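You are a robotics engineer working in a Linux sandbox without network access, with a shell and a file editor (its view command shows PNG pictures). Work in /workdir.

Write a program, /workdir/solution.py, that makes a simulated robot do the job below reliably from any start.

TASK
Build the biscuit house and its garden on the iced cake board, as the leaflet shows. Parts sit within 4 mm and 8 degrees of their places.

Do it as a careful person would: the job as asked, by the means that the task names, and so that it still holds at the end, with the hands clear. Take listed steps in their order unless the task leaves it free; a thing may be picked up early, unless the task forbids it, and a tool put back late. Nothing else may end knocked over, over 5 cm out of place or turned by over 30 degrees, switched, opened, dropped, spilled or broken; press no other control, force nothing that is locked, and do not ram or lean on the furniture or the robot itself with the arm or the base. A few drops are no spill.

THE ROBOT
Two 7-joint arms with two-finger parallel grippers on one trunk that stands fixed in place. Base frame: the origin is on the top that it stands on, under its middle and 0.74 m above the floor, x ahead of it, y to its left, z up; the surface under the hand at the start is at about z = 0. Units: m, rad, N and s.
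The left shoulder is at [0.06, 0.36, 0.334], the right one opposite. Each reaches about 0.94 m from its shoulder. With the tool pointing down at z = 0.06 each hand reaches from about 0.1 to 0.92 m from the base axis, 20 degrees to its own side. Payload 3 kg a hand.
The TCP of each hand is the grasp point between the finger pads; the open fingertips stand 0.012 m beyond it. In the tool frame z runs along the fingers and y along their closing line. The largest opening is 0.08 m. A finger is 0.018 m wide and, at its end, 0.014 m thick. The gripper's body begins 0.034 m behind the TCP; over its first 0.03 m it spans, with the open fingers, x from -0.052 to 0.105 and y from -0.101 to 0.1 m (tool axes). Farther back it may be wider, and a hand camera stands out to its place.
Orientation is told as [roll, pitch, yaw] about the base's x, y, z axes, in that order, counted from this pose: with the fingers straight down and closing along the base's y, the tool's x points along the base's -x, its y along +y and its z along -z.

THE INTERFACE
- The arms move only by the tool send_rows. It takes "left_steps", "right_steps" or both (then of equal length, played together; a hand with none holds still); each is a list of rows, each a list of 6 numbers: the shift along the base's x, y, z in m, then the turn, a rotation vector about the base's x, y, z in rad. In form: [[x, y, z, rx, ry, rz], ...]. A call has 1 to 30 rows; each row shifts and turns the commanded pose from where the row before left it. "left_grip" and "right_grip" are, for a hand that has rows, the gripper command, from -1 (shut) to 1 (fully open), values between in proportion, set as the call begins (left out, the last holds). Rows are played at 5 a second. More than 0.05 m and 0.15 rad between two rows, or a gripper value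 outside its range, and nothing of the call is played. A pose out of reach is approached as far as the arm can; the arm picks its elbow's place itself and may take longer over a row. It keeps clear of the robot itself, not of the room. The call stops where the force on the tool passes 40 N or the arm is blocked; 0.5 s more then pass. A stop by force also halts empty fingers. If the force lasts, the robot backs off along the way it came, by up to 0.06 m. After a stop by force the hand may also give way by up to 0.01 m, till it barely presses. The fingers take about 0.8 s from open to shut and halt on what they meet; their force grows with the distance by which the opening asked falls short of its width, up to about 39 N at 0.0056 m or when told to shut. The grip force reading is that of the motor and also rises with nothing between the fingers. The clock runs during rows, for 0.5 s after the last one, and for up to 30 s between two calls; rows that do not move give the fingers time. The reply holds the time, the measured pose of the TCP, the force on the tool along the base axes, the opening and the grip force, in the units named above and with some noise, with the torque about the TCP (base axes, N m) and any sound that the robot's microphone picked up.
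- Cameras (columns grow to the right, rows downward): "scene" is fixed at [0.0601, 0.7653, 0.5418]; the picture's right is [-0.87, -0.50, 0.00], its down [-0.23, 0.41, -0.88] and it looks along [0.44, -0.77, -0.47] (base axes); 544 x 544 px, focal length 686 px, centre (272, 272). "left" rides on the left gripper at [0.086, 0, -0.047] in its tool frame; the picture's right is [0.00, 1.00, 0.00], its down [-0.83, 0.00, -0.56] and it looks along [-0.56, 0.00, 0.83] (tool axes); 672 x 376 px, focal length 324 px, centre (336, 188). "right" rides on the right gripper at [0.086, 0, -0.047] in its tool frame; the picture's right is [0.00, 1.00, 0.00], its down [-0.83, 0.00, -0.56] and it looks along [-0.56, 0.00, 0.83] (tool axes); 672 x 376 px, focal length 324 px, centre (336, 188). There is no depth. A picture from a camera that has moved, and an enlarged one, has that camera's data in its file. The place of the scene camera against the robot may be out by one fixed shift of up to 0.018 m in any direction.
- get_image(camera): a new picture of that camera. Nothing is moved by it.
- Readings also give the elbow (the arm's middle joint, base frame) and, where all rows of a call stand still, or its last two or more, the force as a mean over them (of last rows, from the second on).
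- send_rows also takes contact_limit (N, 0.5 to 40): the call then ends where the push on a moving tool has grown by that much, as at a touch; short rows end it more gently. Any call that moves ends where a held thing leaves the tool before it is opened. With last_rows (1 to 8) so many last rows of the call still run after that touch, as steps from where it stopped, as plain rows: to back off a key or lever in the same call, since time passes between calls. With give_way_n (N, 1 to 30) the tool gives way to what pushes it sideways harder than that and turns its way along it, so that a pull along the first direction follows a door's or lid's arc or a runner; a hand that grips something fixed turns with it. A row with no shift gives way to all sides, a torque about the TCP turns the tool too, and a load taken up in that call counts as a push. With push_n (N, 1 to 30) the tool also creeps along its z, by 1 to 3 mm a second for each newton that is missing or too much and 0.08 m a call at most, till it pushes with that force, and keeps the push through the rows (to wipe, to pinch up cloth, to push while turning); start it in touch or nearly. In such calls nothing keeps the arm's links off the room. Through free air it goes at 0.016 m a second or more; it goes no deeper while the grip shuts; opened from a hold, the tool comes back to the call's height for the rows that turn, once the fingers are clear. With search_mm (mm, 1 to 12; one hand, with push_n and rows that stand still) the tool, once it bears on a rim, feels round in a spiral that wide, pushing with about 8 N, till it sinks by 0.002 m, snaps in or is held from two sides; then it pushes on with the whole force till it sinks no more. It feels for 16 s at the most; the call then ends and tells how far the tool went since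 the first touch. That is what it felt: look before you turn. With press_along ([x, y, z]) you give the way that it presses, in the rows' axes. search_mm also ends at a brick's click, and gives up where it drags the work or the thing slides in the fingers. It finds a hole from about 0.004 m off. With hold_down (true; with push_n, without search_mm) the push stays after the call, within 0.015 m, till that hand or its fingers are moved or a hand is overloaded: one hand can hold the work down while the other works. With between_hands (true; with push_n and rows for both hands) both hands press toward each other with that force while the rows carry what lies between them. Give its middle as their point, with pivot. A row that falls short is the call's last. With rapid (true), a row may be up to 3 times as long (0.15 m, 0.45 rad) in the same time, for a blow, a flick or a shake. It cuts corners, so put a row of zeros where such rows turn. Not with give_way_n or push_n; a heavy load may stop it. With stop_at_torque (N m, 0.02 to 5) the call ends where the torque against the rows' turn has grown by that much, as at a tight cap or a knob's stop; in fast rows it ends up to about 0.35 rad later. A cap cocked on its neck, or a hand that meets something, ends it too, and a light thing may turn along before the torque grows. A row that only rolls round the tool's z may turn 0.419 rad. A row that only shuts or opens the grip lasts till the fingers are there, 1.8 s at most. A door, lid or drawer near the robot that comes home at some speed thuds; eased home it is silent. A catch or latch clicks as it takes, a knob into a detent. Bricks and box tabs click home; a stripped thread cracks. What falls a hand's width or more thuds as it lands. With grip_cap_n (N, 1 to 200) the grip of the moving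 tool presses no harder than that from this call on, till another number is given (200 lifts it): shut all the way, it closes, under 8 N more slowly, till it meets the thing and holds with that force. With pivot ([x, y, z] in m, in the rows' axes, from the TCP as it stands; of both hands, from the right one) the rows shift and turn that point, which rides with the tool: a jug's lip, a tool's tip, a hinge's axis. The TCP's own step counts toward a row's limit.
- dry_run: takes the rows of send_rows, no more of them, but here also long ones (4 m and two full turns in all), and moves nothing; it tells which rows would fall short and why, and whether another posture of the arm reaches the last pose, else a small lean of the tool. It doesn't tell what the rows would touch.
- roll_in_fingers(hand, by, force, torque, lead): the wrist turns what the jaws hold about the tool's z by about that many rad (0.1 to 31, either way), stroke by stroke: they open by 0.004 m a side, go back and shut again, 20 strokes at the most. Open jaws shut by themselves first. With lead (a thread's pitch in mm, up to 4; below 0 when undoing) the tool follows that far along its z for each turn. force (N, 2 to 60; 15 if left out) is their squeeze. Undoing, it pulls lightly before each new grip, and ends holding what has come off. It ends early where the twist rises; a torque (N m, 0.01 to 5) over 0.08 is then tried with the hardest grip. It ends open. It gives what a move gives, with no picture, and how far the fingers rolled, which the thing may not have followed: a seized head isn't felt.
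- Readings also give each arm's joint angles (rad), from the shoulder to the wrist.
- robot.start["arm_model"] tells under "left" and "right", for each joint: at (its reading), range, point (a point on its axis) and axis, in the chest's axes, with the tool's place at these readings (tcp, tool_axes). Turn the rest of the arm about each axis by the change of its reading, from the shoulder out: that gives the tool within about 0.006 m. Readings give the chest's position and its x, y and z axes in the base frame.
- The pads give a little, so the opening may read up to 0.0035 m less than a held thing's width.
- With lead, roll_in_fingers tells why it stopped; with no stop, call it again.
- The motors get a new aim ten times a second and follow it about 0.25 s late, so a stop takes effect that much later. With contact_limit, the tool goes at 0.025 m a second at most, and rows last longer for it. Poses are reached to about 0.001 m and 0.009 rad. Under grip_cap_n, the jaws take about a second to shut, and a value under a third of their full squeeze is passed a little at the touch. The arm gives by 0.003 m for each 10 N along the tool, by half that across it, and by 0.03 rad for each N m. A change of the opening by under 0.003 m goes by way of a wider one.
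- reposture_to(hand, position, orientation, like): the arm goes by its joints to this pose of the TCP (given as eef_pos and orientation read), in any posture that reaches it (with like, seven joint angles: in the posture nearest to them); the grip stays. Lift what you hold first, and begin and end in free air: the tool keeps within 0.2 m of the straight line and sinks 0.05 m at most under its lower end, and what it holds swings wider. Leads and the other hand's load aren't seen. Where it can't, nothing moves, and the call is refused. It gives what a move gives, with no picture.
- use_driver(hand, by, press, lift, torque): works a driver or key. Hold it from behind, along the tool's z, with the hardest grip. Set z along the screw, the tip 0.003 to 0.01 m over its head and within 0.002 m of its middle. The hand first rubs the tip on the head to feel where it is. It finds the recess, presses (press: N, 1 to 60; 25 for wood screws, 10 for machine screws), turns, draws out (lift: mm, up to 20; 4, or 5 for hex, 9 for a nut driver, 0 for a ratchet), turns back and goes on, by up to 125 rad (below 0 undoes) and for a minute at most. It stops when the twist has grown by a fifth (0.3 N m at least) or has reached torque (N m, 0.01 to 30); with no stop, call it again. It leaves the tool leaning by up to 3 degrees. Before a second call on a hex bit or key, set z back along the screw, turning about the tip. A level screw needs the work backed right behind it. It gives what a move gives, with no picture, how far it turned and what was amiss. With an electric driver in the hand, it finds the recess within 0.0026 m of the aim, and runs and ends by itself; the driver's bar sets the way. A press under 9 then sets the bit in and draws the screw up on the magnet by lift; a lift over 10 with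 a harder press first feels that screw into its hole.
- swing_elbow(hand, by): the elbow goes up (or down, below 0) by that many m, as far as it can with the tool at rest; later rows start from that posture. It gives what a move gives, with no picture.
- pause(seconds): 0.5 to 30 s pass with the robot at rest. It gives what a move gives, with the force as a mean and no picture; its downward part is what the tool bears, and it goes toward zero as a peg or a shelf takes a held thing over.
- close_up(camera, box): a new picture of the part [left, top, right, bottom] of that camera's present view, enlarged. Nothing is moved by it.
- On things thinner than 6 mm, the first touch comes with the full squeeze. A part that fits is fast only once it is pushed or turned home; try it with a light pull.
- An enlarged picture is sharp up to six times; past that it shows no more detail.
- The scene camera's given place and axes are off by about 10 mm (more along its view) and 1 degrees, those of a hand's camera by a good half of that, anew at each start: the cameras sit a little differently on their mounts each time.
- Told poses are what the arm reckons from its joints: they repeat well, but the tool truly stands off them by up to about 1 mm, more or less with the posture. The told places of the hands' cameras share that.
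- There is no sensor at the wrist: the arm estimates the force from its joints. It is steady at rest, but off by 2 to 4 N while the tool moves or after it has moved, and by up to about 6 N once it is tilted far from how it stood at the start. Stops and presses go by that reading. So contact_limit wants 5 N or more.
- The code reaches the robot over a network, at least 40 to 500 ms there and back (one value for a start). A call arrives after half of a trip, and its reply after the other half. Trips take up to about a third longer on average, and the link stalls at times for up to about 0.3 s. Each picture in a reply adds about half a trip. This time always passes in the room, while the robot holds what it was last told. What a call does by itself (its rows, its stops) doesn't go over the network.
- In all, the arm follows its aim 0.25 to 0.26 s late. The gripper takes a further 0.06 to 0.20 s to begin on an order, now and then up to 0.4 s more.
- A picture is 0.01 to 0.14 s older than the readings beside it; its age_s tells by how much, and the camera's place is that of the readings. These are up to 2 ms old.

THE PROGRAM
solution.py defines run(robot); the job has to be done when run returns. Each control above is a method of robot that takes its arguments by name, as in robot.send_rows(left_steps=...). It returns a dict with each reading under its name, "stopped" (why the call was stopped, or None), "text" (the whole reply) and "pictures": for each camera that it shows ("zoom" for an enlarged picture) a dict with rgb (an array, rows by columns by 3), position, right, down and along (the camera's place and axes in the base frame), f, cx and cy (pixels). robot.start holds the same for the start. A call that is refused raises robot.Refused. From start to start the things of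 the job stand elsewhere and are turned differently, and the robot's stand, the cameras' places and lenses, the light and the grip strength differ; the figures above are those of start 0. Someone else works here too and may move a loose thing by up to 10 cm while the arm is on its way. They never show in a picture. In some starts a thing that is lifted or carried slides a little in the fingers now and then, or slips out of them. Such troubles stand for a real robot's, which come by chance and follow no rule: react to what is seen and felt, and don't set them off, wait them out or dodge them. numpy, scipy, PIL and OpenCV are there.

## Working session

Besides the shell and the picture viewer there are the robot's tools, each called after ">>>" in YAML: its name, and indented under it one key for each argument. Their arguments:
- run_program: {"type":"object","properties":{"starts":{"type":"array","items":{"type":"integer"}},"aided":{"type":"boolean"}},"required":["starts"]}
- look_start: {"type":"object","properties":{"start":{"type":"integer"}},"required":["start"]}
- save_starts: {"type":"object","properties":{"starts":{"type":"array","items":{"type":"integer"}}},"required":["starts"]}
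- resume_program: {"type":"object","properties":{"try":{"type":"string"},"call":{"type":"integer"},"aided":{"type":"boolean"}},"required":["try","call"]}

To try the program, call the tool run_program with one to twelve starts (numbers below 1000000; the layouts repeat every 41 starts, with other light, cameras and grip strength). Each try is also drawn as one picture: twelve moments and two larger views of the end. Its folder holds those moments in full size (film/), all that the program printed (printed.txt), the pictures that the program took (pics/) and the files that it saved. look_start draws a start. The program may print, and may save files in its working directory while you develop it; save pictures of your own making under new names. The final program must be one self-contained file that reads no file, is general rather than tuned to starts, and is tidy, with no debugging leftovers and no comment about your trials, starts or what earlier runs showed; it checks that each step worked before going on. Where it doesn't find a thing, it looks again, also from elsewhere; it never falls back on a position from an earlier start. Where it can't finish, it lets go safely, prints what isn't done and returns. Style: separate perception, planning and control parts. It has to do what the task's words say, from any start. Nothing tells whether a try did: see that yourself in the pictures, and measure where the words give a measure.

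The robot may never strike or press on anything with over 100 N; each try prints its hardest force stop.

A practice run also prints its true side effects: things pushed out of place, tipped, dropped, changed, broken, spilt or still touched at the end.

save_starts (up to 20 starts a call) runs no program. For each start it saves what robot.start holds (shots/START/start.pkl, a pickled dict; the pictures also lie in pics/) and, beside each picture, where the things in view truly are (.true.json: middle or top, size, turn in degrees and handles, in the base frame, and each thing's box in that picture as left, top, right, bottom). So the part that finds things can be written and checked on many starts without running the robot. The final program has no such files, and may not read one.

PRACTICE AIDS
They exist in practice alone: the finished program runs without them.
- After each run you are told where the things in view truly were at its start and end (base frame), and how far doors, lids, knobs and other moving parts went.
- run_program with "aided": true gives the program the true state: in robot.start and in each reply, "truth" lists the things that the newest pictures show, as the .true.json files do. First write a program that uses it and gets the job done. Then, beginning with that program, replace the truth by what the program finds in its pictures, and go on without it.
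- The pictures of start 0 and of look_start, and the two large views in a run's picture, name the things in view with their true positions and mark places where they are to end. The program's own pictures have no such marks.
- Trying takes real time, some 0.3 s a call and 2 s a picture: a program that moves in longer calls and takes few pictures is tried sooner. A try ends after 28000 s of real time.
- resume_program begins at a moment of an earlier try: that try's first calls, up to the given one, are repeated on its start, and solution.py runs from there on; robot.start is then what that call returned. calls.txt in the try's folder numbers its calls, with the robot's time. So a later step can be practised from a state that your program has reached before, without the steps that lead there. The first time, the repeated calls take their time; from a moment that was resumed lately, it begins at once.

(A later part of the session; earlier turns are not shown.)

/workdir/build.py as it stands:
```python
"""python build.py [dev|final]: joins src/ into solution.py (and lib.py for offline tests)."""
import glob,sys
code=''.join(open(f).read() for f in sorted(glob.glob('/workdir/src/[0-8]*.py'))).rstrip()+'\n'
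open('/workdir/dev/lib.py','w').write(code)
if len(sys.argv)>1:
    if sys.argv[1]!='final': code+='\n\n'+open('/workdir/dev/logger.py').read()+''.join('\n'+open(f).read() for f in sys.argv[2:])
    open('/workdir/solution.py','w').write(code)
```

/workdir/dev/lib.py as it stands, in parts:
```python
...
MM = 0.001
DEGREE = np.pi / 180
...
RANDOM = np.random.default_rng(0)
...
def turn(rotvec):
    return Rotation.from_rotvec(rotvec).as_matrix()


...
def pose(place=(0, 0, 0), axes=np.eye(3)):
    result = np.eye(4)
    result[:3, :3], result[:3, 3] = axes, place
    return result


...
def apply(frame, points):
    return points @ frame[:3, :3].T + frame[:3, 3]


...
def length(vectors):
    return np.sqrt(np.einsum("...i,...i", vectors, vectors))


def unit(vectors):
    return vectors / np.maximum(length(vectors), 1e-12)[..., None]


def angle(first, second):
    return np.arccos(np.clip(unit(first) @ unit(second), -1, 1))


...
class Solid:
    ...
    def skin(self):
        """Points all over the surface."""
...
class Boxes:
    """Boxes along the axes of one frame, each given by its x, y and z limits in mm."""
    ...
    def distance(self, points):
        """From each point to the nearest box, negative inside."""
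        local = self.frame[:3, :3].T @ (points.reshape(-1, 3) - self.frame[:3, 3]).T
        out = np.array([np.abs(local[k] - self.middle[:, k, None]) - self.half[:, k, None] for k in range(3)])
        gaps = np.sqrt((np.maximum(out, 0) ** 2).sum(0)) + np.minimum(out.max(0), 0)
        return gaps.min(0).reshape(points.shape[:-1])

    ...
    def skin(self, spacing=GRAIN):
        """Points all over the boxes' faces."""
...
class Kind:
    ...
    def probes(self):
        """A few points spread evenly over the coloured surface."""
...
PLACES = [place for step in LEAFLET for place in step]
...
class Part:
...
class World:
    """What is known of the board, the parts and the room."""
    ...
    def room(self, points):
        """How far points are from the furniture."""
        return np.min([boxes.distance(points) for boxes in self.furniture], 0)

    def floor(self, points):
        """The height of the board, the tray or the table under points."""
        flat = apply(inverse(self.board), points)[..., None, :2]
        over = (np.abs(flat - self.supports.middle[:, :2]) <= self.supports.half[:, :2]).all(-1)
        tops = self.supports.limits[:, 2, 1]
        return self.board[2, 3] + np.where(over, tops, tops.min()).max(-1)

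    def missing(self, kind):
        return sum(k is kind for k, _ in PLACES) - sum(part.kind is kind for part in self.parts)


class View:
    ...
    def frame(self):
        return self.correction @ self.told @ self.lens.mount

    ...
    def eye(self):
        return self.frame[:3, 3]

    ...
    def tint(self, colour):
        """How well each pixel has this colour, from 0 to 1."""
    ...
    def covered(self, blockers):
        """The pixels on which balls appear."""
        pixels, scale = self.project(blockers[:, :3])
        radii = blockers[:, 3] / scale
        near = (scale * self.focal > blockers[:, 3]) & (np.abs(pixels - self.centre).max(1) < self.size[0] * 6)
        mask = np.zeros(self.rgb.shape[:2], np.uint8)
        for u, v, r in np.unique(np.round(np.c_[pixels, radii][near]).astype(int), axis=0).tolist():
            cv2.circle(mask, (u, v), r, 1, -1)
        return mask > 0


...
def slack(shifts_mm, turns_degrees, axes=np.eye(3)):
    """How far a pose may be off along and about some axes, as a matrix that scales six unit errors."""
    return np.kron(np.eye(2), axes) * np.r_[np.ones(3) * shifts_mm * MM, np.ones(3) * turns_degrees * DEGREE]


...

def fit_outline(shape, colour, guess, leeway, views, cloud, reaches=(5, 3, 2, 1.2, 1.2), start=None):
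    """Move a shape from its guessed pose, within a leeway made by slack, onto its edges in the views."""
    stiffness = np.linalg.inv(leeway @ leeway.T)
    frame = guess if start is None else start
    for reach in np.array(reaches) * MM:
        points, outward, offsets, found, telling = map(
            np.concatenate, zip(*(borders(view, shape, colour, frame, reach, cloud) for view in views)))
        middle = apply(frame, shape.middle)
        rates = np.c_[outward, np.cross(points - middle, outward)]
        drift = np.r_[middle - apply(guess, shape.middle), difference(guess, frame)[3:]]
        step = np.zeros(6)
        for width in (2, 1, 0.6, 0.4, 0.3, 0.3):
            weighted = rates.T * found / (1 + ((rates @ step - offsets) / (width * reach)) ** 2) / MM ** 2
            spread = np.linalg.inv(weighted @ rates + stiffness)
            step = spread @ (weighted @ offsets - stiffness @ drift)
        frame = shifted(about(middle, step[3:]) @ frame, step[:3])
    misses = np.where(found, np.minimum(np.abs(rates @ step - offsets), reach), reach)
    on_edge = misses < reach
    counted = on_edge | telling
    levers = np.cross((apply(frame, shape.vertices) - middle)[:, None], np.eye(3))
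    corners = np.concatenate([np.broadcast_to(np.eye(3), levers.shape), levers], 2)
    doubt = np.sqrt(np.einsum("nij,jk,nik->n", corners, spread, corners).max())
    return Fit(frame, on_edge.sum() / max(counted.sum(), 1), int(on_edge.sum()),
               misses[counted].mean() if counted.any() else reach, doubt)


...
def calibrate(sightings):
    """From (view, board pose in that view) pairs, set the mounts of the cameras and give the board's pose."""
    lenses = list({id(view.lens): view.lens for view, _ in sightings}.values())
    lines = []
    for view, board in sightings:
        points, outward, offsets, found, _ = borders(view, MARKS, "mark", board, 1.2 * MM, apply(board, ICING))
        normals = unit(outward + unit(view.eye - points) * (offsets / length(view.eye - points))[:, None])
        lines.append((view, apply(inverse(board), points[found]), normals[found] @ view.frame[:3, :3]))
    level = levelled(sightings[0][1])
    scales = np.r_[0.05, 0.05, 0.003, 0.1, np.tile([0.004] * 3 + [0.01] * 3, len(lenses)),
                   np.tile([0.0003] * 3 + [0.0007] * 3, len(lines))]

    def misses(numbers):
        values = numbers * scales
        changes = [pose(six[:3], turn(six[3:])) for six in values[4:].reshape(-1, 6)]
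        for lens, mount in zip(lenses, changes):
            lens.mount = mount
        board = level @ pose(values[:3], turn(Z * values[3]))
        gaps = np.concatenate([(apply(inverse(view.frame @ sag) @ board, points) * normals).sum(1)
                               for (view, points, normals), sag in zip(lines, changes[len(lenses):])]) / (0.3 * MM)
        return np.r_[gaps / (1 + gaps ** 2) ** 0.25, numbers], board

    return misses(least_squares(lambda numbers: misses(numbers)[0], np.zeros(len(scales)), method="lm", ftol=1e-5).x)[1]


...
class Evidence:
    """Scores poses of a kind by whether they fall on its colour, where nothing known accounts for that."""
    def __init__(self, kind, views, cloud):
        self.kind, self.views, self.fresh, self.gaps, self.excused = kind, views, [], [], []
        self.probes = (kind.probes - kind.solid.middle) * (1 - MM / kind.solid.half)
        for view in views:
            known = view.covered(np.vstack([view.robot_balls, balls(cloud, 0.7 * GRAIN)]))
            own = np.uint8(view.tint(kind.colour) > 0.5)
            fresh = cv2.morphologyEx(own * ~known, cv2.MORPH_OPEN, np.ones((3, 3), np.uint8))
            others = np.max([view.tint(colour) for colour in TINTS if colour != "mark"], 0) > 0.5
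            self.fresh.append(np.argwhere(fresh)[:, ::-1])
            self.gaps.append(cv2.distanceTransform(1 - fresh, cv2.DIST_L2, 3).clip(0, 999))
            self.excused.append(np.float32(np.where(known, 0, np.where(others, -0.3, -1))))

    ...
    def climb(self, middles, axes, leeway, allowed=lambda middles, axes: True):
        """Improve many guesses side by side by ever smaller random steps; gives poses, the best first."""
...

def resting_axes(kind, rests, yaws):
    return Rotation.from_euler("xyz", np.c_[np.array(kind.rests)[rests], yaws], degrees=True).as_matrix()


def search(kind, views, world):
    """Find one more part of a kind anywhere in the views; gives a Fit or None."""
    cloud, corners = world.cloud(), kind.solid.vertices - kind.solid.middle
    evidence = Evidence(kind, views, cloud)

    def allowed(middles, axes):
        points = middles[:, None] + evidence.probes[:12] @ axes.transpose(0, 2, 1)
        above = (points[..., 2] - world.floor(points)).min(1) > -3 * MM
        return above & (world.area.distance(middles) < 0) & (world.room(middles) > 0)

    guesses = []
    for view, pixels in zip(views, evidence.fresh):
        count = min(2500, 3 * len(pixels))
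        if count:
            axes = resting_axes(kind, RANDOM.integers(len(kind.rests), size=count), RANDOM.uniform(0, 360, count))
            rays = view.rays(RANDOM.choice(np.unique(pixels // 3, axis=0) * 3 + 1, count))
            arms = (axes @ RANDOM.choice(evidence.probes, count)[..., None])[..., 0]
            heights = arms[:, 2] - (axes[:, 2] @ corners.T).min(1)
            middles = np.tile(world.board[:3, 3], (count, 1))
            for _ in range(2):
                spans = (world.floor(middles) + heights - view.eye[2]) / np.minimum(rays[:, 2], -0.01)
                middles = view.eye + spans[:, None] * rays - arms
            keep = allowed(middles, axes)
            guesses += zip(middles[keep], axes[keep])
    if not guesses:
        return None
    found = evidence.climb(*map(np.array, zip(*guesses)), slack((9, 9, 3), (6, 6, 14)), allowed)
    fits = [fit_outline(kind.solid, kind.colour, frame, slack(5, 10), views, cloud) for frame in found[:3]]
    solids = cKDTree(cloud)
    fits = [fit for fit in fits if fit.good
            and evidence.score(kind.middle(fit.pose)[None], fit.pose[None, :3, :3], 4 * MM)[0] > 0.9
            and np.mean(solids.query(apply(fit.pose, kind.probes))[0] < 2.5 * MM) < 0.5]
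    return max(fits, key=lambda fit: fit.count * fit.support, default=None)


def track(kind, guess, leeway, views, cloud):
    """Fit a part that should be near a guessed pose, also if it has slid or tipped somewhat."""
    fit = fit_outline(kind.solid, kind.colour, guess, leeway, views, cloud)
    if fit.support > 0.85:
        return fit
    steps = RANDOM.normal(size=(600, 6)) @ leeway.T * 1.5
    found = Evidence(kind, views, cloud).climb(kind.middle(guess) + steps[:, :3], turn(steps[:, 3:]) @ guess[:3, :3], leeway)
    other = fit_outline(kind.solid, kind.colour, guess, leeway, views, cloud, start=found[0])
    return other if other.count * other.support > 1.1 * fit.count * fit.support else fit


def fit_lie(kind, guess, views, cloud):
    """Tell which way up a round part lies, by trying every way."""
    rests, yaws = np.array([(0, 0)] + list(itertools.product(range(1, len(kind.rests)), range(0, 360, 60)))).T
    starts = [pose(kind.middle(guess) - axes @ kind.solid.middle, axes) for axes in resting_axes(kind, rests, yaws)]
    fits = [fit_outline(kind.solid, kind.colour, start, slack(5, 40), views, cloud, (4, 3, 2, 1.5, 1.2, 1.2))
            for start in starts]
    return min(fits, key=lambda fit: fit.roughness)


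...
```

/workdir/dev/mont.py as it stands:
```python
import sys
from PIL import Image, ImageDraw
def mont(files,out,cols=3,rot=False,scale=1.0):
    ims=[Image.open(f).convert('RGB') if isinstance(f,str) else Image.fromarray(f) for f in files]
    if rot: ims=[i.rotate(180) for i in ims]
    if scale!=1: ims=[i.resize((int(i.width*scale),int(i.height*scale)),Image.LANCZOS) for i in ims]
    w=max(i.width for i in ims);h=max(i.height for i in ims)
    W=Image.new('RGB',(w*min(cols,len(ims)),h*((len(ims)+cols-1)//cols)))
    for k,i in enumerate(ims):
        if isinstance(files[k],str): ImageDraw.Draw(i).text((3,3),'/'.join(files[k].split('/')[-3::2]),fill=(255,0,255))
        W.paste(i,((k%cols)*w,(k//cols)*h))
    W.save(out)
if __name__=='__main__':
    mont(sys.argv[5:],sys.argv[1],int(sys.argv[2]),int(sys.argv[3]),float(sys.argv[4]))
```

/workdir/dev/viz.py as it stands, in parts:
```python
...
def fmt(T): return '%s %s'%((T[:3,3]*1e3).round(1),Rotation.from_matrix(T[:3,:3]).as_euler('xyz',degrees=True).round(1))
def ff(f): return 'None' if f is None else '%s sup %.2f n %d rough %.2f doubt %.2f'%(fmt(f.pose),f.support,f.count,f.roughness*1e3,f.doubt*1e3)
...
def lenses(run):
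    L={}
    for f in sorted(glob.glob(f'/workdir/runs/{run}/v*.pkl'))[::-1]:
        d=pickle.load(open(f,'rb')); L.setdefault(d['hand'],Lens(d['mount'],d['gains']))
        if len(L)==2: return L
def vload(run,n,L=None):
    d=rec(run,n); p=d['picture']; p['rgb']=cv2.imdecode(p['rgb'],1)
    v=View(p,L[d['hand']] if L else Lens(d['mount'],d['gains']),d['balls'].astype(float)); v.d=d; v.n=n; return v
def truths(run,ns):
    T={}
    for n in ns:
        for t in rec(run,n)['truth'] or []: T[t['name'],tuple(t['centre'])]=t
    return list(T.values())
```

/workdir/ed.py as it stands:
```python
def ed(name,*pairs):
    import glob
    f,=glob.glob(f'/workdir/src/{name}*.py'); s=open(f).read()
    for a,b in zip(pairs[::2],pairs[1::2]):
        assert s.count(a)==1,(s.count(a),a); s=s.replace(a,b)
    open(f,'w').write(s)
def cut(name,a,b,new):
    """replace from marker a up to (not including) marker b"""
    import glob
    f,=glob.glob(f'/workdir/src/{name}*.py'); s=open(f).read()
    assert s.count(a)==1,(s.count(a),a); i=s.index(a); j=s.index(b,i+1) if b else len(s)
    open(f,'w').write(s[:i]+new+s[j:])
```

```bash
cd /workdir && python - <<'E'
from ed import *
cut('30','def resting_axes','def track','''def resting_axes(kind, rests, yaws):
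    return Rotation.from_euler("xyz", np.c_[np.array(kind.rests)[rests], yaws], degrees=True).as_matrix()


def rack_rails(kind, frame, world):
    """Points on the two rails between which a biscuit stands on the tray; none if it does not stand there."""
    if not kind.is_plate or angle(frame[:3, 2], Z) > 15 * DEGREE or frame[2, 3] > world.board[2, 3] - 4 * MM:
        return np.zeros((0, 3))
    foot = pose((*frame[:2, 3], world.floor(frame[:3, 3])), turn(Z * np.arctan2(frame[1, 0], frame[0, 0])))
    half = kind.solid.half[0] / MM - 7
    return Boxes([((-half, half), (side * 4, side * 8), (0, 10)) for side in (-1, 1)], foot).skin()


def fit_resting(kind, guess, views, world, cloud):
    """Fit a loose part: flat on what is under it, unless a tilted pose is clearly better."""
    middle, corners = kind.middle(guess), kind.solid.vertices - kind.solid.middle
    if kind.is_round:
        ways = [(rest, yaw) for rest, (tip, _) in enumerate(kind.rests) for yaw in range(0, 360, 60 if tip % 180 else 360)]
        lies = resting_axes(kind, *np.array(ways).T)
    else:
        ups = resting_axes(kind, np.arange(len(kind.rests)), np.zeros(len(kind.rests)))[:, 2]
        up = max((up for twin in kind.twins for up in ups @ (guess @ twin)[:3, :3].T), key=lambda up: up[2])
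        lies = [turn(unit(np.cross(up, Z)) * angle(up, Z)) @ guess[:3, :3]]
    fits = []
    for axes in lies:
        points = middle + corners @ axes.T
        rested = pose(middle - axes @ kind.solid.middle + (world.floor(middle) - points[:, 2].min()) * Z, axes)
        leeway = slack((5, 5, 0.3), (0.3, 0.3, 40 if kind.is_round else 10))
        fits.append(fit_outline(kind.solid, kind.colour, rested, leeway, views,
                                np.vstack([cloud, rack_rails(kind, rested, world)])))
    flat = min(fits, key=lambda fit: fit.roughness)
    tilted = min((fit_outline(kind.solid, kind.colour, start, slack(5, 15), views,
                              np.vstack([cloud, rack_rails(kind, flat.pose, world)])) for start in (guess, flat.pose)),
                 key=lambda fit: fit.roughness)
    return tilted if tilted.roughness < flat.roughness - 0.1 else flat


def search(kind, views, world):
    """Find one more part of a kind anywhere in the views; gives a Fit or None."""
    cloud, corners = world.cloud(), kind.solid.vertices - kind.solid.middle
    evidence = Evidence(kind, views, cloud)

    def allowed(middles, axes):
        points = middles[:, None] + evidence.probes[:12] @ axes.transpose(0, 2, 1)
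        above = (points[..., 2] - world.floor(points)).min(1) > -3 * MM
        return above & (world.area.distance(middles) < 0) & (world.room(middles) > 5 * MM)

    guesses = []
    for view, pixels in zip(views, evidence.fresh):
        count = min(2500, 3 * len(pixels))
        if count:
            axes = resting_axes(kind, RANDOM.integers(len(kind.rests), size=count), RANDOM.uniform(0, 360, count))
            rays = view.rays(RANDOM.choice(pixels, count))
            arms = (axes @ RANDOM.choice(evidence.probes, count)[..., None])[..., 0]
            heights = arms[:, 2] - (axes[:, 2] @ corners.T).min(1)
            middles = np.tile(world.board[:3, 3], (count, 1))
            for _ in range(2):
                spans = (world.floor(middles) + heights - view.eye[2]) / np.minimum(rays[:, 2], -0.01)
                middles = view.eye + spans[:, None] * rays - arms
            keep = allowed(middles, axes)
            guesses += zip(middles[keep], axes[keep])
    if not guesses:
        return None
    solids = cKDTree(cloud)
    for guess in evidence.climb(*map(np.array, zip(*guesses)), slack((9, 9, 3), (6, 6, 14)), allowed)[:3]:
        fit = fit_resting(kind, guess, views, world, cloud)
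        score = evidence.score(kind.middle(fit.pose)[None], fit.pose[None, :3, :3], 4 * MM)[0]
        overlap = np.mean(solids.query(apply(fit.pose, kind.probes))[0] < 2.5 * MM)
        DEBUG(kind, guess, fit, score, overlap)
        if fit.good and score > 0.9 and overlap < 0.5:
            return fit
    return None


def take_stock(views, world):
    """Add to the world the missing parts that the views show, the large ones first."""
    for kind in sorted(dict(PLACES), key=lambda kind: -len(kind.skin)):
        while world.missing(kind):
            fit = search(kind, views, world)
            if fit is None:
                break
            rails = rack_rails(kind, fit.pose, world)
            world.fixtures = np.vstack([world.fixtures, rails])
            world.parts.append(Part(kind, fit.pose, racked=len(rails) > 0))


DEBUG = lambda *a: None


''')
cut('30','def fit_lie',None,'')
ed('30','''    misses = np.where(found, np.minimum(np.abs(rates @ step - offsets), reach), reach)
    on_edge = misses < reach
''','''    misses = np.where(found, np.minimum(np.abs(rates @ step - offsets) / reach, 1), 1)
    on_edge = misses < 1
''','if counted.any() else reach, doubt','if counted.any() else 1, doubt','reaches=(5, 3, 2, 1.2, 1.2)','reaches=(5, 3, 2, 1.5)',
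'''            own = np.uint8(view.tint(kind.colour) > 0.5)
            fresh = cv2.morphologyEx(own * ~known, cv2.MORPH_OPEN, np.ones((3, 3), np.uint8))
''','''            fresh = np.uint8((view.tint(kind.colour) > 0.4) & ~known)
            fresh = cv2.morphologyEx(fresh, cv2.MORPH_OPEN, np.ones((2, 2), np.uint8))
            piping = np.ones((1 + 2 * round(view.focal / 110),) * 2, np.uint8)
            fresh = cv2.morphologyEx(fresh, cv2.MORPH_CLOSE, piping)
''','scales = np.r_[0.05, 0.05, 0.003, 0.1,','scales = np.r_[0.05, 0.05, 0.0003, 0.1,',
'''        for u, v, r in np.unique(np.round(np.c_[pixels, radii][near]).astype(int), axis=0).tolist():
            cv2.circle(mask, (u, v), r, 1, -1)
''','''        circles = np.round(np.c_[pixels, radii][near]).astype(int)
        small = circles[:, 2] <= 4
        for u, v, r in circles[~small].tolist():
            cv2.circle(mask, (u, v), r, 1, -1)
        circles = circles[small & ((circles[:, :2] >= 0) & (circles[:, :2] < self.size)).all(1)]
        for r in np.unique(circles[:, 2]):
            dots = np.zeros_like(mask)
            dots[tuple(circles[circles[:, 2] == r, 1::-1].T)] = 1
            mask |= cv2.dilate(dots, cv2.getStructuringElement(cv2.MORPH_ELLIPSE, (2 * r + 1,) * 2))
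''','(np.abs(pixels - self.centre).max(1) < self.size[0] * 6)','(np.abs(pixels - self.size / 2) < self.size / 2 + radii[:, None]).all(1)')
E
sed -i "/_wrap('fit_lie'/d" dev/logger.py; python build.py; cat > dev/evalstock.py <<'E'
import sys,time; sys.path.insert(0,'/workdir/dev')
from viz import *
import lib
verbose='-v' in sys.argv
def dbg(kind,g,fit,score,ov):
    last[:]=[score,fit]
    if verbose or not(fit.good and score>.9): print('   ?',kind.name,fmt(g),'->',ff(fit),'score %.1f ov %.2f'%(score,ov))
    info[id(fit.pose)]=(score,fit)
lib.DEBUG=dbg; last=[]; info={}
for run in [a for a in sys.argv[1:] if a[0]!='-']:
    L=lenses(run); V=[vload(run,n,L) for n in range(2,23)]; W=World(V[-1].d['board']); T=truths(run,range(23))
    t=time.time(); take_stock(V,W); print(run,'%.0fs'%(time.time()-t),'missing',[k.name for k in dict(PLACES) if W.missing(k)])
    for p in W.parts:
        sk=apply(p.pose,p.kind.skin); c=(sk.max(0)+sk.min(0))/2
        t=min([t for t in T if p.kind.name in t['name']],key=lambda t:length(c-t['centre']),default=None); sc,f=info[id(p.pose)]
        e=((c-t['centre'])*1e3).round(1) if t else None; tilt=angle(p.pose[:3,2],Z)/DEGREE
        if verbose or t is None or abs(e).max()>1.3 or f.support<.8 or sc<2 or not p.kind.is_plate or tilt%179>1: print('  %-16s'%p.kind.name,e,'tilt %.1f/%s yaw %.1f/%s'%(tilt,t and t['tilt'],np.degrees(np.arctan2(p.pose[1,0],p.pose[0,0])),t and t['yaw']),'sup %.2f n %d r %.2f score %.1f'%(f.support,f.count,f.roughness,sc))
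E
(python dev/evalstock.py 009_start{0,5,7} > /tmp/o1 2>&1 & python dev/evalstock.py 009_start{11,16,37} > /tmp/o2 2>&1; wait); cat /tmp/o1 /tmp/o2 | sed 's/  */ /g'
```

```text
 ? gable [233.4 276.9 9. ] [ -9. -0.2 -88.1] -> [239.9 279.3 10.6] [ -1.1 -0. -89.8] sup 0.55 n 456 rough 644.76 doubt 0.49 score 3.3 ov 0.00
 ? gable [233.6 276.5 9.2] [ -8.2 0. -88.2] -> [240. 279.2 10.6] [ -1. -0. -89.9] sup 0.56 n 444 rough 653.83 doubt 0.49 score 3.2 ov 0.00
 ? gable [234. 277.4 7.9] [ -7.7 0.2 -88.4] -> [240. 279.1 10.5] [ -1. -0. -89.9] sup 0.55 n 436 rough 654.72 doubt 0.50 score 3.2 ov 0.00
 ? chimney [ 312.6 -217.4 33.4] [-138.1 83.4 129.8] -> [ 311.3 -216.3 27.7] [-95.4 89.9 176.1] sup 0.26 n 241 rough 838.18 doubt 0.44 score -1.6 ov 0.00
 ? chimney [ 312.6 -217.9 33.7] [-111.2 84.9 156. ] -> [ 311.3 -216.3 27.7] [-96.4 89.9 175. ] sup 0.25 n 239 rough 838.61 doubt 0.44 score -1.7 ov 0.00
 ? chimney [ 311.3 -239.1 10. ] [ -2.2 0.2 -94.5] -> [ 312. -237.5 10.6] [ -0.1 -0. -90.1] sup 0.27 n 218 rough 821.57 doubt 0.46 score -1.5 ov 0.00
 ? tall tree half [ 421.3 -240.9 6.9] [ 12.5 -1. -86.5] -> [ 414.5 -240.9 10.2] [ 0.6 -0.1 -90.1] sup 0.53 n 324 rough 676.76 doubt 0.42 score 4.0 ov 0.00
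 ? tall tree half [ 421.5 -240.3 7.4] [ 13.5 -0. -86.9] -> [ 414.5 -240.9 10.2] [ 0.6 -0.1 -90.1] sup 0.52 n 327 rough 679.92 doubt 0.42 score 4.0 ov 0.00
 ? tall tree half [ 421.4 -240.3 7. ] [ 13.1 -1.2 -85.1] -> [ 414.5 -240.9 10.2] [ 0.6 -0.1 -89.9] sup 0.53 n 330 rough 677.52 doubt 0.42 score 4.0 ov 0.00
009_start0 71s missing ['gable', 'chimney', 'tall tree half']
 roof [ 0.5 -0.1 -1.4] tilt 0.5/0 yaw 89.9/-90.0 sup 0.97 n 646 r 0.19 score 2.5
 short tree half [-0.8 -0.8 0.1] tilt 0.5/0 yaw -89.9/-90.0 sup 0.76 n 393 r 0.48 score 4.9
 short tree half [-1.1 0.1 0.6] tilt 0.4/0 yaw -89.4/-90.0 sup 0.75 n 334 r 0.51 score 4.1
 door [-0. -0.1 0.8] tilt 0.1/0 yaw 90.3/-90.0 sup 0.78 n 413 r 0.50 score 6.5
 orange gumdrop None tilt 0.0/None yaw 9.5/None sup 0.97 n 167 r 0.28 score 3.7
 purple gumdrop [-1.8 -0.9 3.5] tilt 22.4/0 yaw 114.0/66.0 sup 0.85 n 136 r 0.31 score 3.4
 yellow gumdrop [ 0.3 0.9 -0.3] tilt 0.1/0 yaw -4.8/-126.0 sup 0.96 n 368 r 0.38 score 9.1
 ? gable [187.6 179.4 9.9] [ 4.8 -8.3 91. ] -> [192.5 178.4 11.2] [ 0.2 0.1 87.7] sup 0.44 n 372 rough 727.20 doubt 0.51 score 3.0 ov 0.00
 ? gable [186.1 179.9 10.5] [ 5.6 -6.7 91.3] -> [192.2 178.5 11.1] [ 0.1 0. 88.1] sup 0.43 n 362 rough 727.19 doubt 0.51 score 3.0 ov 0.00
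 ? gable [187.2 180.9 9.5] [ 4.4 -6.7 91.1] -> [192.2 178.5 11.1] [ 0.1 0. 88.1] sup 0.42 n 355 rough 730.39 doubt 0.51 score 3.0 ov 0.00
 ? wall [417.3 167.1 13.4] [-24.2 11.8 39.9] -> [412.8 177.2 11. ] [-0.2 -0.1 46.1] sup 0.40 n 180 rough 740.41 doubt 0.59 score 3.5 ov 0.00
 ? wall [417.1 172.3 8.1] [-12.4 8.8 42.7] -> [414.1 176. 11. ] [-0.1 -0.1 44.5] sup 0.41 n 188 rough 740.77 doubt 0.57 score 3.4 ov 0.00
 ? wall [418.9 167.8 7.7] [-19.8 5.4 40.2] -> [414.5 175.5 11. ] [-0.1 -0.1 43.9] sup 0.42 n 193 rough 751.07 doubt 0.57 score 3.4 ov 0.00
 ? chimney [ 263. -318.2 32.1] [ 28.9 86.9 -60.3] -> [ 260.9 -315.4 28.3] [102.5 89.8 16.1] sup 0.17 n 157 rough 898.39 doubt 0.53 score -2.5 ov 0.00
 ? chimney [ 262.7 -345.1 50.3] [179.2 -11.4 93.4] -> [ 262.7 -341.7 49.2] [179.9 0. 92.7] sup 0.23 n 179 rough 841.03 doubt 0.47 score -2.3 ov 0.00
 ? chimney [ 263.1 -318.5 35.2] [-171.2 78.1 100.1] -> [ 261. -315.4 28.3] [103.9 89.8 17.4] sup 0.17 n 160 rough 896.73 doubt 0.53 score -2.5 ov 0.00
 ? tall tree half [ 370.5 -339.2 7.8] [ 11.2 -0.6 -89.7] -> [ 364.1 -340.5 10.9] [ 0.7 -0.1 -89.9] sup 0.50 n 373 rough 701.59 doubt 0.42 score 4.2 ov 0.00
 ? tall tree half [ 370. -339. 8.3] [ 11.2 1. -88.3] -> [ 364.3 -340.5 10.9] [ 0.7 -0.1 -90.5] sup 0.50 n 387 rough 709.34 doubt 0.42 score 4.3 ov 0.00
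 ? tall tree half [ 370.2 -339.2 8.4] [ 11.7 -1. -89.5] -> [ 364.2 -340.5 10.9] [ 0.7 -0.1 -90. ] sup 0.50 n 385 rough 702.16 doubt 0.42 score 4.3 ov 0.00
009_start5 76s missing ['wall', 'gable', 'chimney', 'tall tree half']
 gable [-137.9 -6.4 1.1] tilt 0.5/0 yaw 90.0/-90.0 sup 0.67 n 633 r 0.55 score 4.4
 fence [-1.3 0.5 1.2] tilt 0.0/0 yaw 90.2/-90.0 sup 0.76 n 393 r 0.47 score 3.5
 short tree half [-0.8 -0.5 0.9] tilt 0.5/0 yaw -90.6/-90.0 sup 0.73 n 475 r 0.54 score 5.3
 short tree half [-1.1 0.3 1.1] tilt 0.4/0 yaw -88.9/-90.0 sup 0.77 n 456 r 0.52 score 5.1
 door [-0.5 -0.1 1.4] tilt 0.3/0 yaw -90.9/-90.0 sup 0.66 n 330 r 0.56 score 4.2
 orange gumdrop [-0.5 0.3 0.7] tilt 0.0/0 yaw -26.6/118.0 sup 0.94 n 134 r 0.38 score 3.8
 purple gumdrop [-0.1 -0.8 0.3] tilt 0.1/0 yaw -5.3/-49.0 sup 1.00 n 329 r 0.27 score 6.6
 yellow gumdrop [-0.6 -0.7 0.7] tilt 0.0/0 yaw 7.3/-173.0 sup 0.69 n 196 r 0.51 score 3.8
 ? gable [233.6 283.1 10.7] [ -8. 3.8 -88.7] -> [239.8 281. 10.5] [ -0.9 -0.2 -89.7] sup 0.48 n 404 rough 699.99 doubt 0.50 score 3.1 ov 0.00
 ? gable [234.5 283.4 10.8] [ -6.8 4.1 -89.8] -> [240. 280.6 10.5] [ -0.8 -0.2 -89.7] sup 0.48 n 387 rough 698.70 doubt 0.52 score 3.1 ov 0.00
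 ? gable [234.7 280.2 9.7] [ -6.9 2.9 -88.6] -> [239.8 280.9 10.5] [ -1. -0.1 -89.8] sup 0.48 n 410 rough 700.05 doubt 0.51 score 3.1 ov 0.00
 ? wall [439.7 295.1 6.8] [-17.2 -0.7 83.2] -> [430.5 292.2 10.4] [-0.2 -0.1 84.2] sup 0.41 n 231 rough 733.75 doubt 0.71 score 3.1 ov 0.00
 ? wall [435.2 298.1 12.9] [-16. -11.7 88. ] -> [429.3 292.4 10.4] [-0.2 -0.1 85.3] sup 0.40 n 226 rough 741.27 doubt 0.68 score 3.1 ov 0.00
 ? wall [437.5 291.4 12.3] [-19. -2.2 84.1] -> [430.2 292.2 10.4] [-0.2 -0.1 84.6] sup 0.41 n 230 rough 739.18 doubt 0.68 score 3.1 ov 0.00
 ? chimney [ 312.6 -239.7 9.8] [ 1.4 4.3 -89.1] -> [ 312.4 -241.9 10.5] [ -0. -0. -83.7] sup 0.25 n 205 rough 848.62 doubt 0.51 score -2.1 ov 0.00
 ? chimney [ 312.8 -239.2 10.2] [ 2.2 5.2 -89. ] -> [ 312.4 -241.8 10.4] [ -0. 0. -83.9] sup 0.25 n 207 rough 848.84 doubt 0.51 score -2.1 ov 0.00
 ? chimney [ 312.9 -217.1 33.6] [ -70.7 86.3 -163.9] -> [ 310.3 -214.9 27.6] [-97.5 90. 176.6] sup 0.23 n 231 rough 862.90 doubt 0.47 score -2.2 ov 0.00
 ? tall tree half [ 420.3 -238.9 9.2] [ 11.2 3.7 -85.8] -> [ 415.2 -240.2 10.6] [ 0.2 -0.1 -91.1] sup 0.59 n 375 rough 640.79 doubt 0.41 score 4.3 ov 0.00
 ? tall tree half [ 420.7 -238.3 9.7] [ 11.6 4.8 -87.8] -> [ 415.2 -240.2 10.6] [ 0.2 -0.1 -91.1] sup 0.59 n 372 rough 638.43 doubt 0.42 score 4.3 ov 0.00
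 ? tall tree half [ 419.6 -239.1 9. ] [ 9.6 3.9 -85.8] -> [ 415.2 -240.2 10.6] [ 0.2 -0.1 -91.1] sup 0.59 n 372 rough 638.91 doubt 0.42 score 4.3 ov 0.00
 ? door [ 304.4 -239.5 9.7] [ 2.1 2.7 92. ] -> [ 304.8 -239.6 10.3] [ 0.1 0.1 94.3] sup 0.59 n 337 rough 615.12 doubt 0.37 score 5.9 ov 0.00
 ? door [ 304.3 -240.8 9.9] [ 2.4 5.2 92. ] -> [ 304.8 -239.6 10.3] [ 0.1 0.1 94.3] sup 0.60 n 341 rough 613.07 doubt 0.37 score 5.9 ov 0.00
 ? door [ 304.3 -237.1 9.5] [ -2. 5.2 -87.8] -> [ 304.8 -239.6 10.4] [ -0.1 -0. -85.7] sup 0.60 n 340 rough 611.00 doubt 0.37 score 5.8 ov 0.00
009_start7 95s missing ['wall', 'gable', 'door', 'chimney', 'tall tree half']
 roof [ 0.6 -0.6 -1.6] tilt 1.1/0 yaw 90.2/-90.0 sup 0.87 n 594 r 0.33 score 1.2
 roof [ 0.1 -0.3 0.1] tilt 0.6/0 yaw 90.1/-90.0 sup 0.83 n 640 r 0.42 score 1.5
 gable [-138. -3.3 0.4] tilt 0.7/0 yaw 90.0/-90.0 sup 0.68 n 687 r 0.55 score 4.0
 wall [0.1 1.5 0.3] tilt 0.2/0 yaw -90.0/-90.0 sup 0.89 n 747 r 0.46 score 3.5
 fence [0.3 0.3 0.1] tilt 0.0/0 yaw 90.2/-90.0 sup 0.78 n 478 r 0.58 score 5.8
 fence [-0.1 0.3 0.1] tilt 0.1/0 yaw -90.5/-90.0 sup 0.78 n 446 r 0.53 score 4.6
 short tree half [ 0.3 -0.1 0.4] tilt 0.1/0 yaw -90.9/-90.0 sup 0.78 n 415 r 0.50 score 5.0
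 short tree half [-0.2 0.3 0.1] tilt 0.1/0 yaw -91.3/-90.0 sup 0.68 n 328 r 0.58 score 4.3
 orange gumdrop None tilt 0.0/None yaw -1.8/None sup 0.90 n 221 r 0.49 score 5.6
 purple gumdrop [-0.5 0.2 0. ] tilt 0.0/0 yaw 29.8/49.0 sup 0.86 n 235 r 0.42 score 6.2
 yellow gumdrop [1. 1.1 0.8] tilt 96.0/96 yaw -76.8/-82.0 sup 0.99 n 174 r 0.26 score 3.8
 ? roof [399.7 79. 15.5] [ 19. -4.2 -90.5] -> [379.5 84. 8.5] [ 0.6 -0.1 -90.3] sup 0.90 n 517 rough 297.42 doubt 0.47 score 0.4 ov 0.00
 ? roof [398.7 80.4 17.8] [ 19.2 -3.8 -90.3] -> [379.5 84. 8.5] [ 0.6 -0.1 -90.3] sup 0.90 n 518 rough 297.41 doubt 0.47 score 0.4 ov 0.00
 ? roof [398.7 78.9 18.2] [ 19.3 -4.5 -91.5] -> [379.5 84. 8.5] [ 0.6 -0.1 -90.3] sup 0.90 n 518 rough 297.47 doubt 0.47 score 0.4 ov 0.00
 ? gable [286.4 84.5 14. ] [ 1. -19. 90.5] -> [287.2 73. 10.7] [ 0.7 0.1 90.7] sup 0.51 n 485 rough 683.57 doubt 0.54 score 4.2 ov 0.00
 ? gable [287.1 77. 11.1] [-0.2 -5.2 90.9] -> [287. 77. 10.6] [ 0.7 0.1 90.5] sup 0.55 n 504 rough 657.87 doubt 0.50 score 4.2 ov 0.00
 ? gable [286.9 74.3 9.6] [ 0.5 -0.9 91.5] -> [287.1 77. 10.6] [ 0.6 0.1 90.5] sup 0.54 n 493 rough 667.80 doubt 0.50 score 4.2 ov 0.00
 ? chimney [ 495.6 -638.4 37.3] [177.9 -5.6 135.2] -> [ 500. -641.1 38.8] [-1.80e+02 1.00e-01 1.41e+02] sup 0.36 n 192 rough 774.00 doubt 0.63 score 0.8 ov 0.00
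 ? chimney [ 491.7 -638.2 39.7] [170.8 -6.8 131.9] -> [ 499.3 -641.3 38.8] [-1.799e+02 1.000e-01 1.375e+02] sup 0.36 n 191 rough 775.47 doubt 0.57 score 0.8 ov 0.00
 ? chimney [ 493.7 -639.2 37. ] [172.4 -5.3 129.4] -> [ 499.4 -641.3 38.8] [-1.799e+02 1.000e-01 1.376e+02] sup 0.36 n 190 rough 776.69 doubt 0.57 score 0.9 ov 0.00
 ? tall tree half [ 422.7 -438.5 7.2] [-14.2 0.8 96.2] -> [ 415.2 -440.2 10.9] [-0.4 -0. 91.2] sup 0.54 n 429 rough 688.22 doubt 0.40 score 5.7 ov 0.00
 ? tall tree half [ 423.1 -438.4 7.6] [-14.5 0.2 97.3] -> [ 415.2 -440.3 10.9] [-0.4 -0. 91. ] sup 0.54 n 434 rough 687.45 doubt 0.40 score 5.7 ov 0.00
 ? tall tree half [ 422.3 -439.1 7.5] [-13.7 0.8 97.6] -> [ 415.2 -440.3 10.9] [-0.4 -0. 90.9] sup 0.54 n 440 rough 686.13 doubt 0.40 score 5.7 ov 0.00
 ? door [ 305.5 -442. 13.1] [ 2. 5.2 92.7] -> [ 305.1 -439.6 10.7] [ 0.1 -0.1 95.5] sup 0.54 n 302 rough 652.69 doubt 0.36 score 4.3 ov 0.00
 ? door [ 305.9 -441.8 12.1] [ 1.7 4. 93.6] -> [ 305. -439.6 10.7] [ 0.2 -0.1 95.6] sup 0.54 n 306 rough 651.90 doubt 0.35 score 4.3 ov 0.00
 ? door [ 305.9 -441.5 12.6] [ 1.2 2.8 93.9] -> [ 305. -439.6 10.7] [ 0.1 -0.1 95.6] sup 0.54 n 300 rough 653.51 doubt 0.36 score 4.3 ov 0.00
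009_start11 73s missing ['gable', 'door', 'roof', 'chimney', 'tall tree half']
 fence [-0. 0. 0.8] tilt 0.1/0 yaw 91.9/-90.0 sup 0.63 n 486 r 0.61 score 5.4
 fence [0.4 0.5 0.5] tilt 0.0/0 yaw -90.3/-90.0 sup 0.67 n 382 r 0.56 score 3.6
 short tree half [ 0.5 -0.3 0.7] tilt 0.1/0 yaw -89.4/-90.0 sup 0.65 n 441 r 0.60 score 7.1
 short tree half [0.1 0.2 0.3] tilt 0.1/0 yaw 89.5/-90.0 sup 0.63 n 319 r 0.58 score 4.8
 orange gumdrop [ 1.3 -0.9 2.4] tilt 121.9/122 yaw -126.5/-146.0 sup 0.74 n 230 r 0.53 score 6.0
 purple gumdrop [0.4 0.8 0.1] tilt 0.0/0 yaw -20.2/151.0 sup 0.72 n 197 r 0.61 score 6.2
 yellow gumdrop [-0.1 -0.6 0.2] tilt 0.1/0 yaw 14.0/165.0 sup 0.83 n 182 r 0.40 score 3.9
 ? gable [236. 179.5 10.9] [ -6.2 2.6 -88.1] -> [240.6 178.3 10.2] [ -0.4 0.1 -89.9] sup 0.56 n 492 rough 634.17 doubt 0.49 score 3.5 ov 0.00
 ? gable [236.6 177.7 8.9] [ -5.5 -1.9 -87.7] -> [240.6 178.7 10.2] [ -0.4 0. -89.8] sup 0.55 n 483 rough 634.31 doubt 0.49 score 3.5 ov 0.00
 ? gable [235.3 181.3 7.7] [ 6.7 -3.5 90.9] -> [240.7 178.4 10.2] [ 0.3 -0. 90.2] sup 0.55 n 450 rough 647.91 doubt 0.49 score 3.4 ov 0.00
 ? chimney [ 504. -393.8 36. ] [155.4 5.8 62.5] -> [ 515. -394.7 41. ] [178.8 15.1 58.4] sup 0.52 n 250 rough 660.84 doubt 1.04 score 2.2 ov 0.00
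 ? chimney [ 516.8 -379.1 16. ] [ 91.5 58.2 -14.1] -> [ 512.7 -378.8 17.4] [ -11.2 90. -106.5] sup 0.27 n 136 rough 840.43 doubt 0.66 score 2.2 ov 0.00
 ? chimney [ 502.2 -397.6 37.8] [157.1 -0.7 70.3] -> [ 514.9 -394.7 40.9] [178.7 15. 58.4] sup 0.51 n 249 rough 660.98 doubt 1.04 score 2.2 ov 0.00
 ? tall tree half [ 421. -445.3 8.8] [-9. 3.1 93.2] -> [ 415.7 -445.3 10.1] [-0.3 -0.1 90.3] sup 0.53 n 371 rough 673.69 doubt 0.41 score 4.4 ov 0.00
 ? tall tree half [ 421.4 -445.7 8.1] [-8.6 4. 91.7] -> [ 415.8 -445.3 10.1] [-0.4 -0.1 90.2] sup 0.52 n 364 rough 676.91 doubt 0.41 score 4.4 ov 0.00
 ? tall tree half [ 421.2 -446. 9.2] [-9.2 5.7 93.2] -> [ 415.7 -445.3 10.1] [-0.3 -0.1 90.3] sup 0.54 n 379 rough 670.22 doubt 0.41 score 4.4 ov 0.00
009_start16 70s missing ['gable', 'chimney', 'tall tree half']
 tall tree half [-54.4 -0.5 -0.7] tilt 0.6/0 yaw -89.6/-90.0 sup 0.60 n 417 r 0.65 score 4.5
 short tree half [ 0.6 -0.3 -0.2] tilt 0.3/0 yaw -90.4/-90.0 sup 0.78 n 467 r 0.47 score 5.4
 short tree half [57.7 0.3 -1.9] tilt 7.6/0 yaw -86.6/-90.0 sup 0.63 n 249 r 0.60 score 4.7
 door [ 1. -1.2 0.3] tilt 0.1/0 yaw 91.0/-90.0 sup 0.79 n 436 r 0.49 score 6.7
 orange gumdrop None tilt 0.0/None yaw 3.6/None sup 0.94 n 223 r 0.35 score 5.4
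 purple gumdrop [ 0.9 0.1 -0.8] tilt 0.1/0 yaw 27.6/-180.0 sup 1.00 n 337 r 0.23 score 7.6
 yellow gumdrop [ 1. -0.5 -0.4] tilt 0.0/0 yaw -35.8/151.0 sup 0.72 n 168 r 0.51 score 3.8
 ? gable [233.7 278.1 12.8] [ 7.9 3.4 92.7] -> [239.3 281.2 11.7] [ 0.5 0.2 90.2] sup 0.49 n 427 rough 714.90 doubt 0.49 score 3.2 ov 0.00
 ? gable [233.7 279.2 8.4] [ 6.7 -0.3 92. ] -> [239.5 280.8 11.7] [ 0.3 0.2 90.2] sup 0.48 n 394 rough 726.85 doubt 0.51 score 3.2 ov 0.00
 ? gable [234.5 281.8 9.1] [ 6.3 -1.7 91.3] -> [239.7 281.1 11.7] [ 0.2 0.2 90.3] sup 0.47 n 380 rough 723.83 doubt 0.50 score 3.2 ov 0.00
 ? wall [435.7 299.5 19.7] [-22.2 -17.8 90.4] -> [423.5 292.3 11.8] [-0.2 0. 90.7] sup 0.45 n 239 rough 722.70 doubt 0.65 score 2.5 ov 0.00
 ? wall [434.9 293.7 10.7] [-12. -1.6 85.1] -> [430.4 291.6 11.8] [-0.1 -0.1 84.1] sup 0.41 n 222 rough 752.47 doubt 0.66 score 3.1 ov 0.00
 ? wall [434.5 292.3 11.6] [-11.5 -0.2 85.5] -> [430.6 291.6 11.8] [-0.1 -0.1 83.9] sup 0.40 n 217 rough 754.77 doubt 0.68 score 3.1 ov 0.00
 ? chimney [ 312.1 -215.7 32.4] [ -42.4 83.2 -132.3] -> [ 309.5 -212.6 28.8] [ -57.1 90. -141.2] sup 0.20 n 206 rough 883.15 doubt 0.49 score -2.5 ov 0.00
 ? chimney [ 311.7 -216.7 30. ] [ -39.3 80.6 -129.2] -> [ 309.7 -212.7 28.8] [90. 89.9 5. ] sup 0.19 n 194 rough 886.81 doubt 0.50 score -2.4 ov 0.00
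 ? chimney [ 311.5 -241.9 51.4] [-179.8 -5.5 92.9] -> [ 312.5 -240.3 49.8] [179.9 -0. 98.1] sup 0.21 n 171 rough 869.20 doubt 0.55 score -2.1 ov 0.00
 ? tall tree half [ 419.8 -238.4 10.6] [ 10.9 3.7 -87. ] -> [ 414.2 -239.7 11.8] [ 0.3 0.1 -90.2] sup 0.57 n 399 rough 698.78 doubt 0.42 score 4.8 ov 0.00
 ? tall tree half [ 419.5 -237.6 11. ] [ 10.5 4. -84.7] -> [ 414.3 -239.8 11.8] [ 0.3 0.1 -90. ] sup 0.55 n 396 rough 700.22 doubt 0.42 score 4.8 ov 0.00
 ? tall tree half [ 420.8 -239. 9.1] [ 11.9 -0. -86.3] -> [ 414.3 -239.7 11.9] [ 0.3 0.1 -89.9] sup 0.56 n 391 rough 699.24 doubt 0.42 score 4.8 ov 0.00
009_start37 95s missing ['wall', 'gable', 'chimney', 'tall tree half']
 roof [ 0.2 -0.8 -0.8] tilt 0.5/0 yaw 90.1/-90.0 sup 0.90 n 607 r 0.30 score 1.9
 roof [-0.2 -0.5 1.2] tilt 0.5/0 yaw -90.0/-90.0 sup 0.85 n 633 r 0.40 score 1.8
 gable [-138.2 -2.6 1.6] tilt 1.3/0 yaw 89.7/-90.0 sup 0.68 n 685 r 0.55 score 3.8
 wall [-0.4 0.9 1.5] tilt 0.4/0 yaw -90.0/-90.0 sup 0.83 n 705 r 0.47 score 3.7
 fence [ 0.7 0.5 -2.3] tilt 1.5/0 yaw 90.3/-90.0 sup 0.70 n 439 r 0.55 score 6.1
 fence [-0.2 0.8 1.4] tilt 0.1/0 yaw -90.0/-90.0 sup 0.68 n 382 r 0.57 score 5.1
 short tree half [-0.1 0.3 1.7] tilt 0.1/0 yaw -89.2/-90.0 sup 0.68 n 422 r 0.63 score 5.8
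 short tree half [-0.4 1. 1.3] tilt 0.1/0 yaw -89.4/-90.0 sup 0.69 n 309 r 0.58 score 4.4
 door [-0.5 1.9 2.2] tilt 0.2/0 yaw 95.2/-90.0 sup 0.62 n 346 r 0.63 score 6.0
 orange gumdrop None tilt 0.0/None yaw 19.5/None sup 0.92 n 172 r 0.34 score 4.4
 purple gumdrop [-0.8 1.3 1.4] tilt 180.0/180 yaw 0.5/-117.0 sup 0.75 n 176 r 0.52 score 5.3
 yellow gumdrop [-1.2 0.1 1.6] tilt 0.0/0 yaw 37.6/-98.0 sup 0.73 n 318 r 0.60 score 9.2
```

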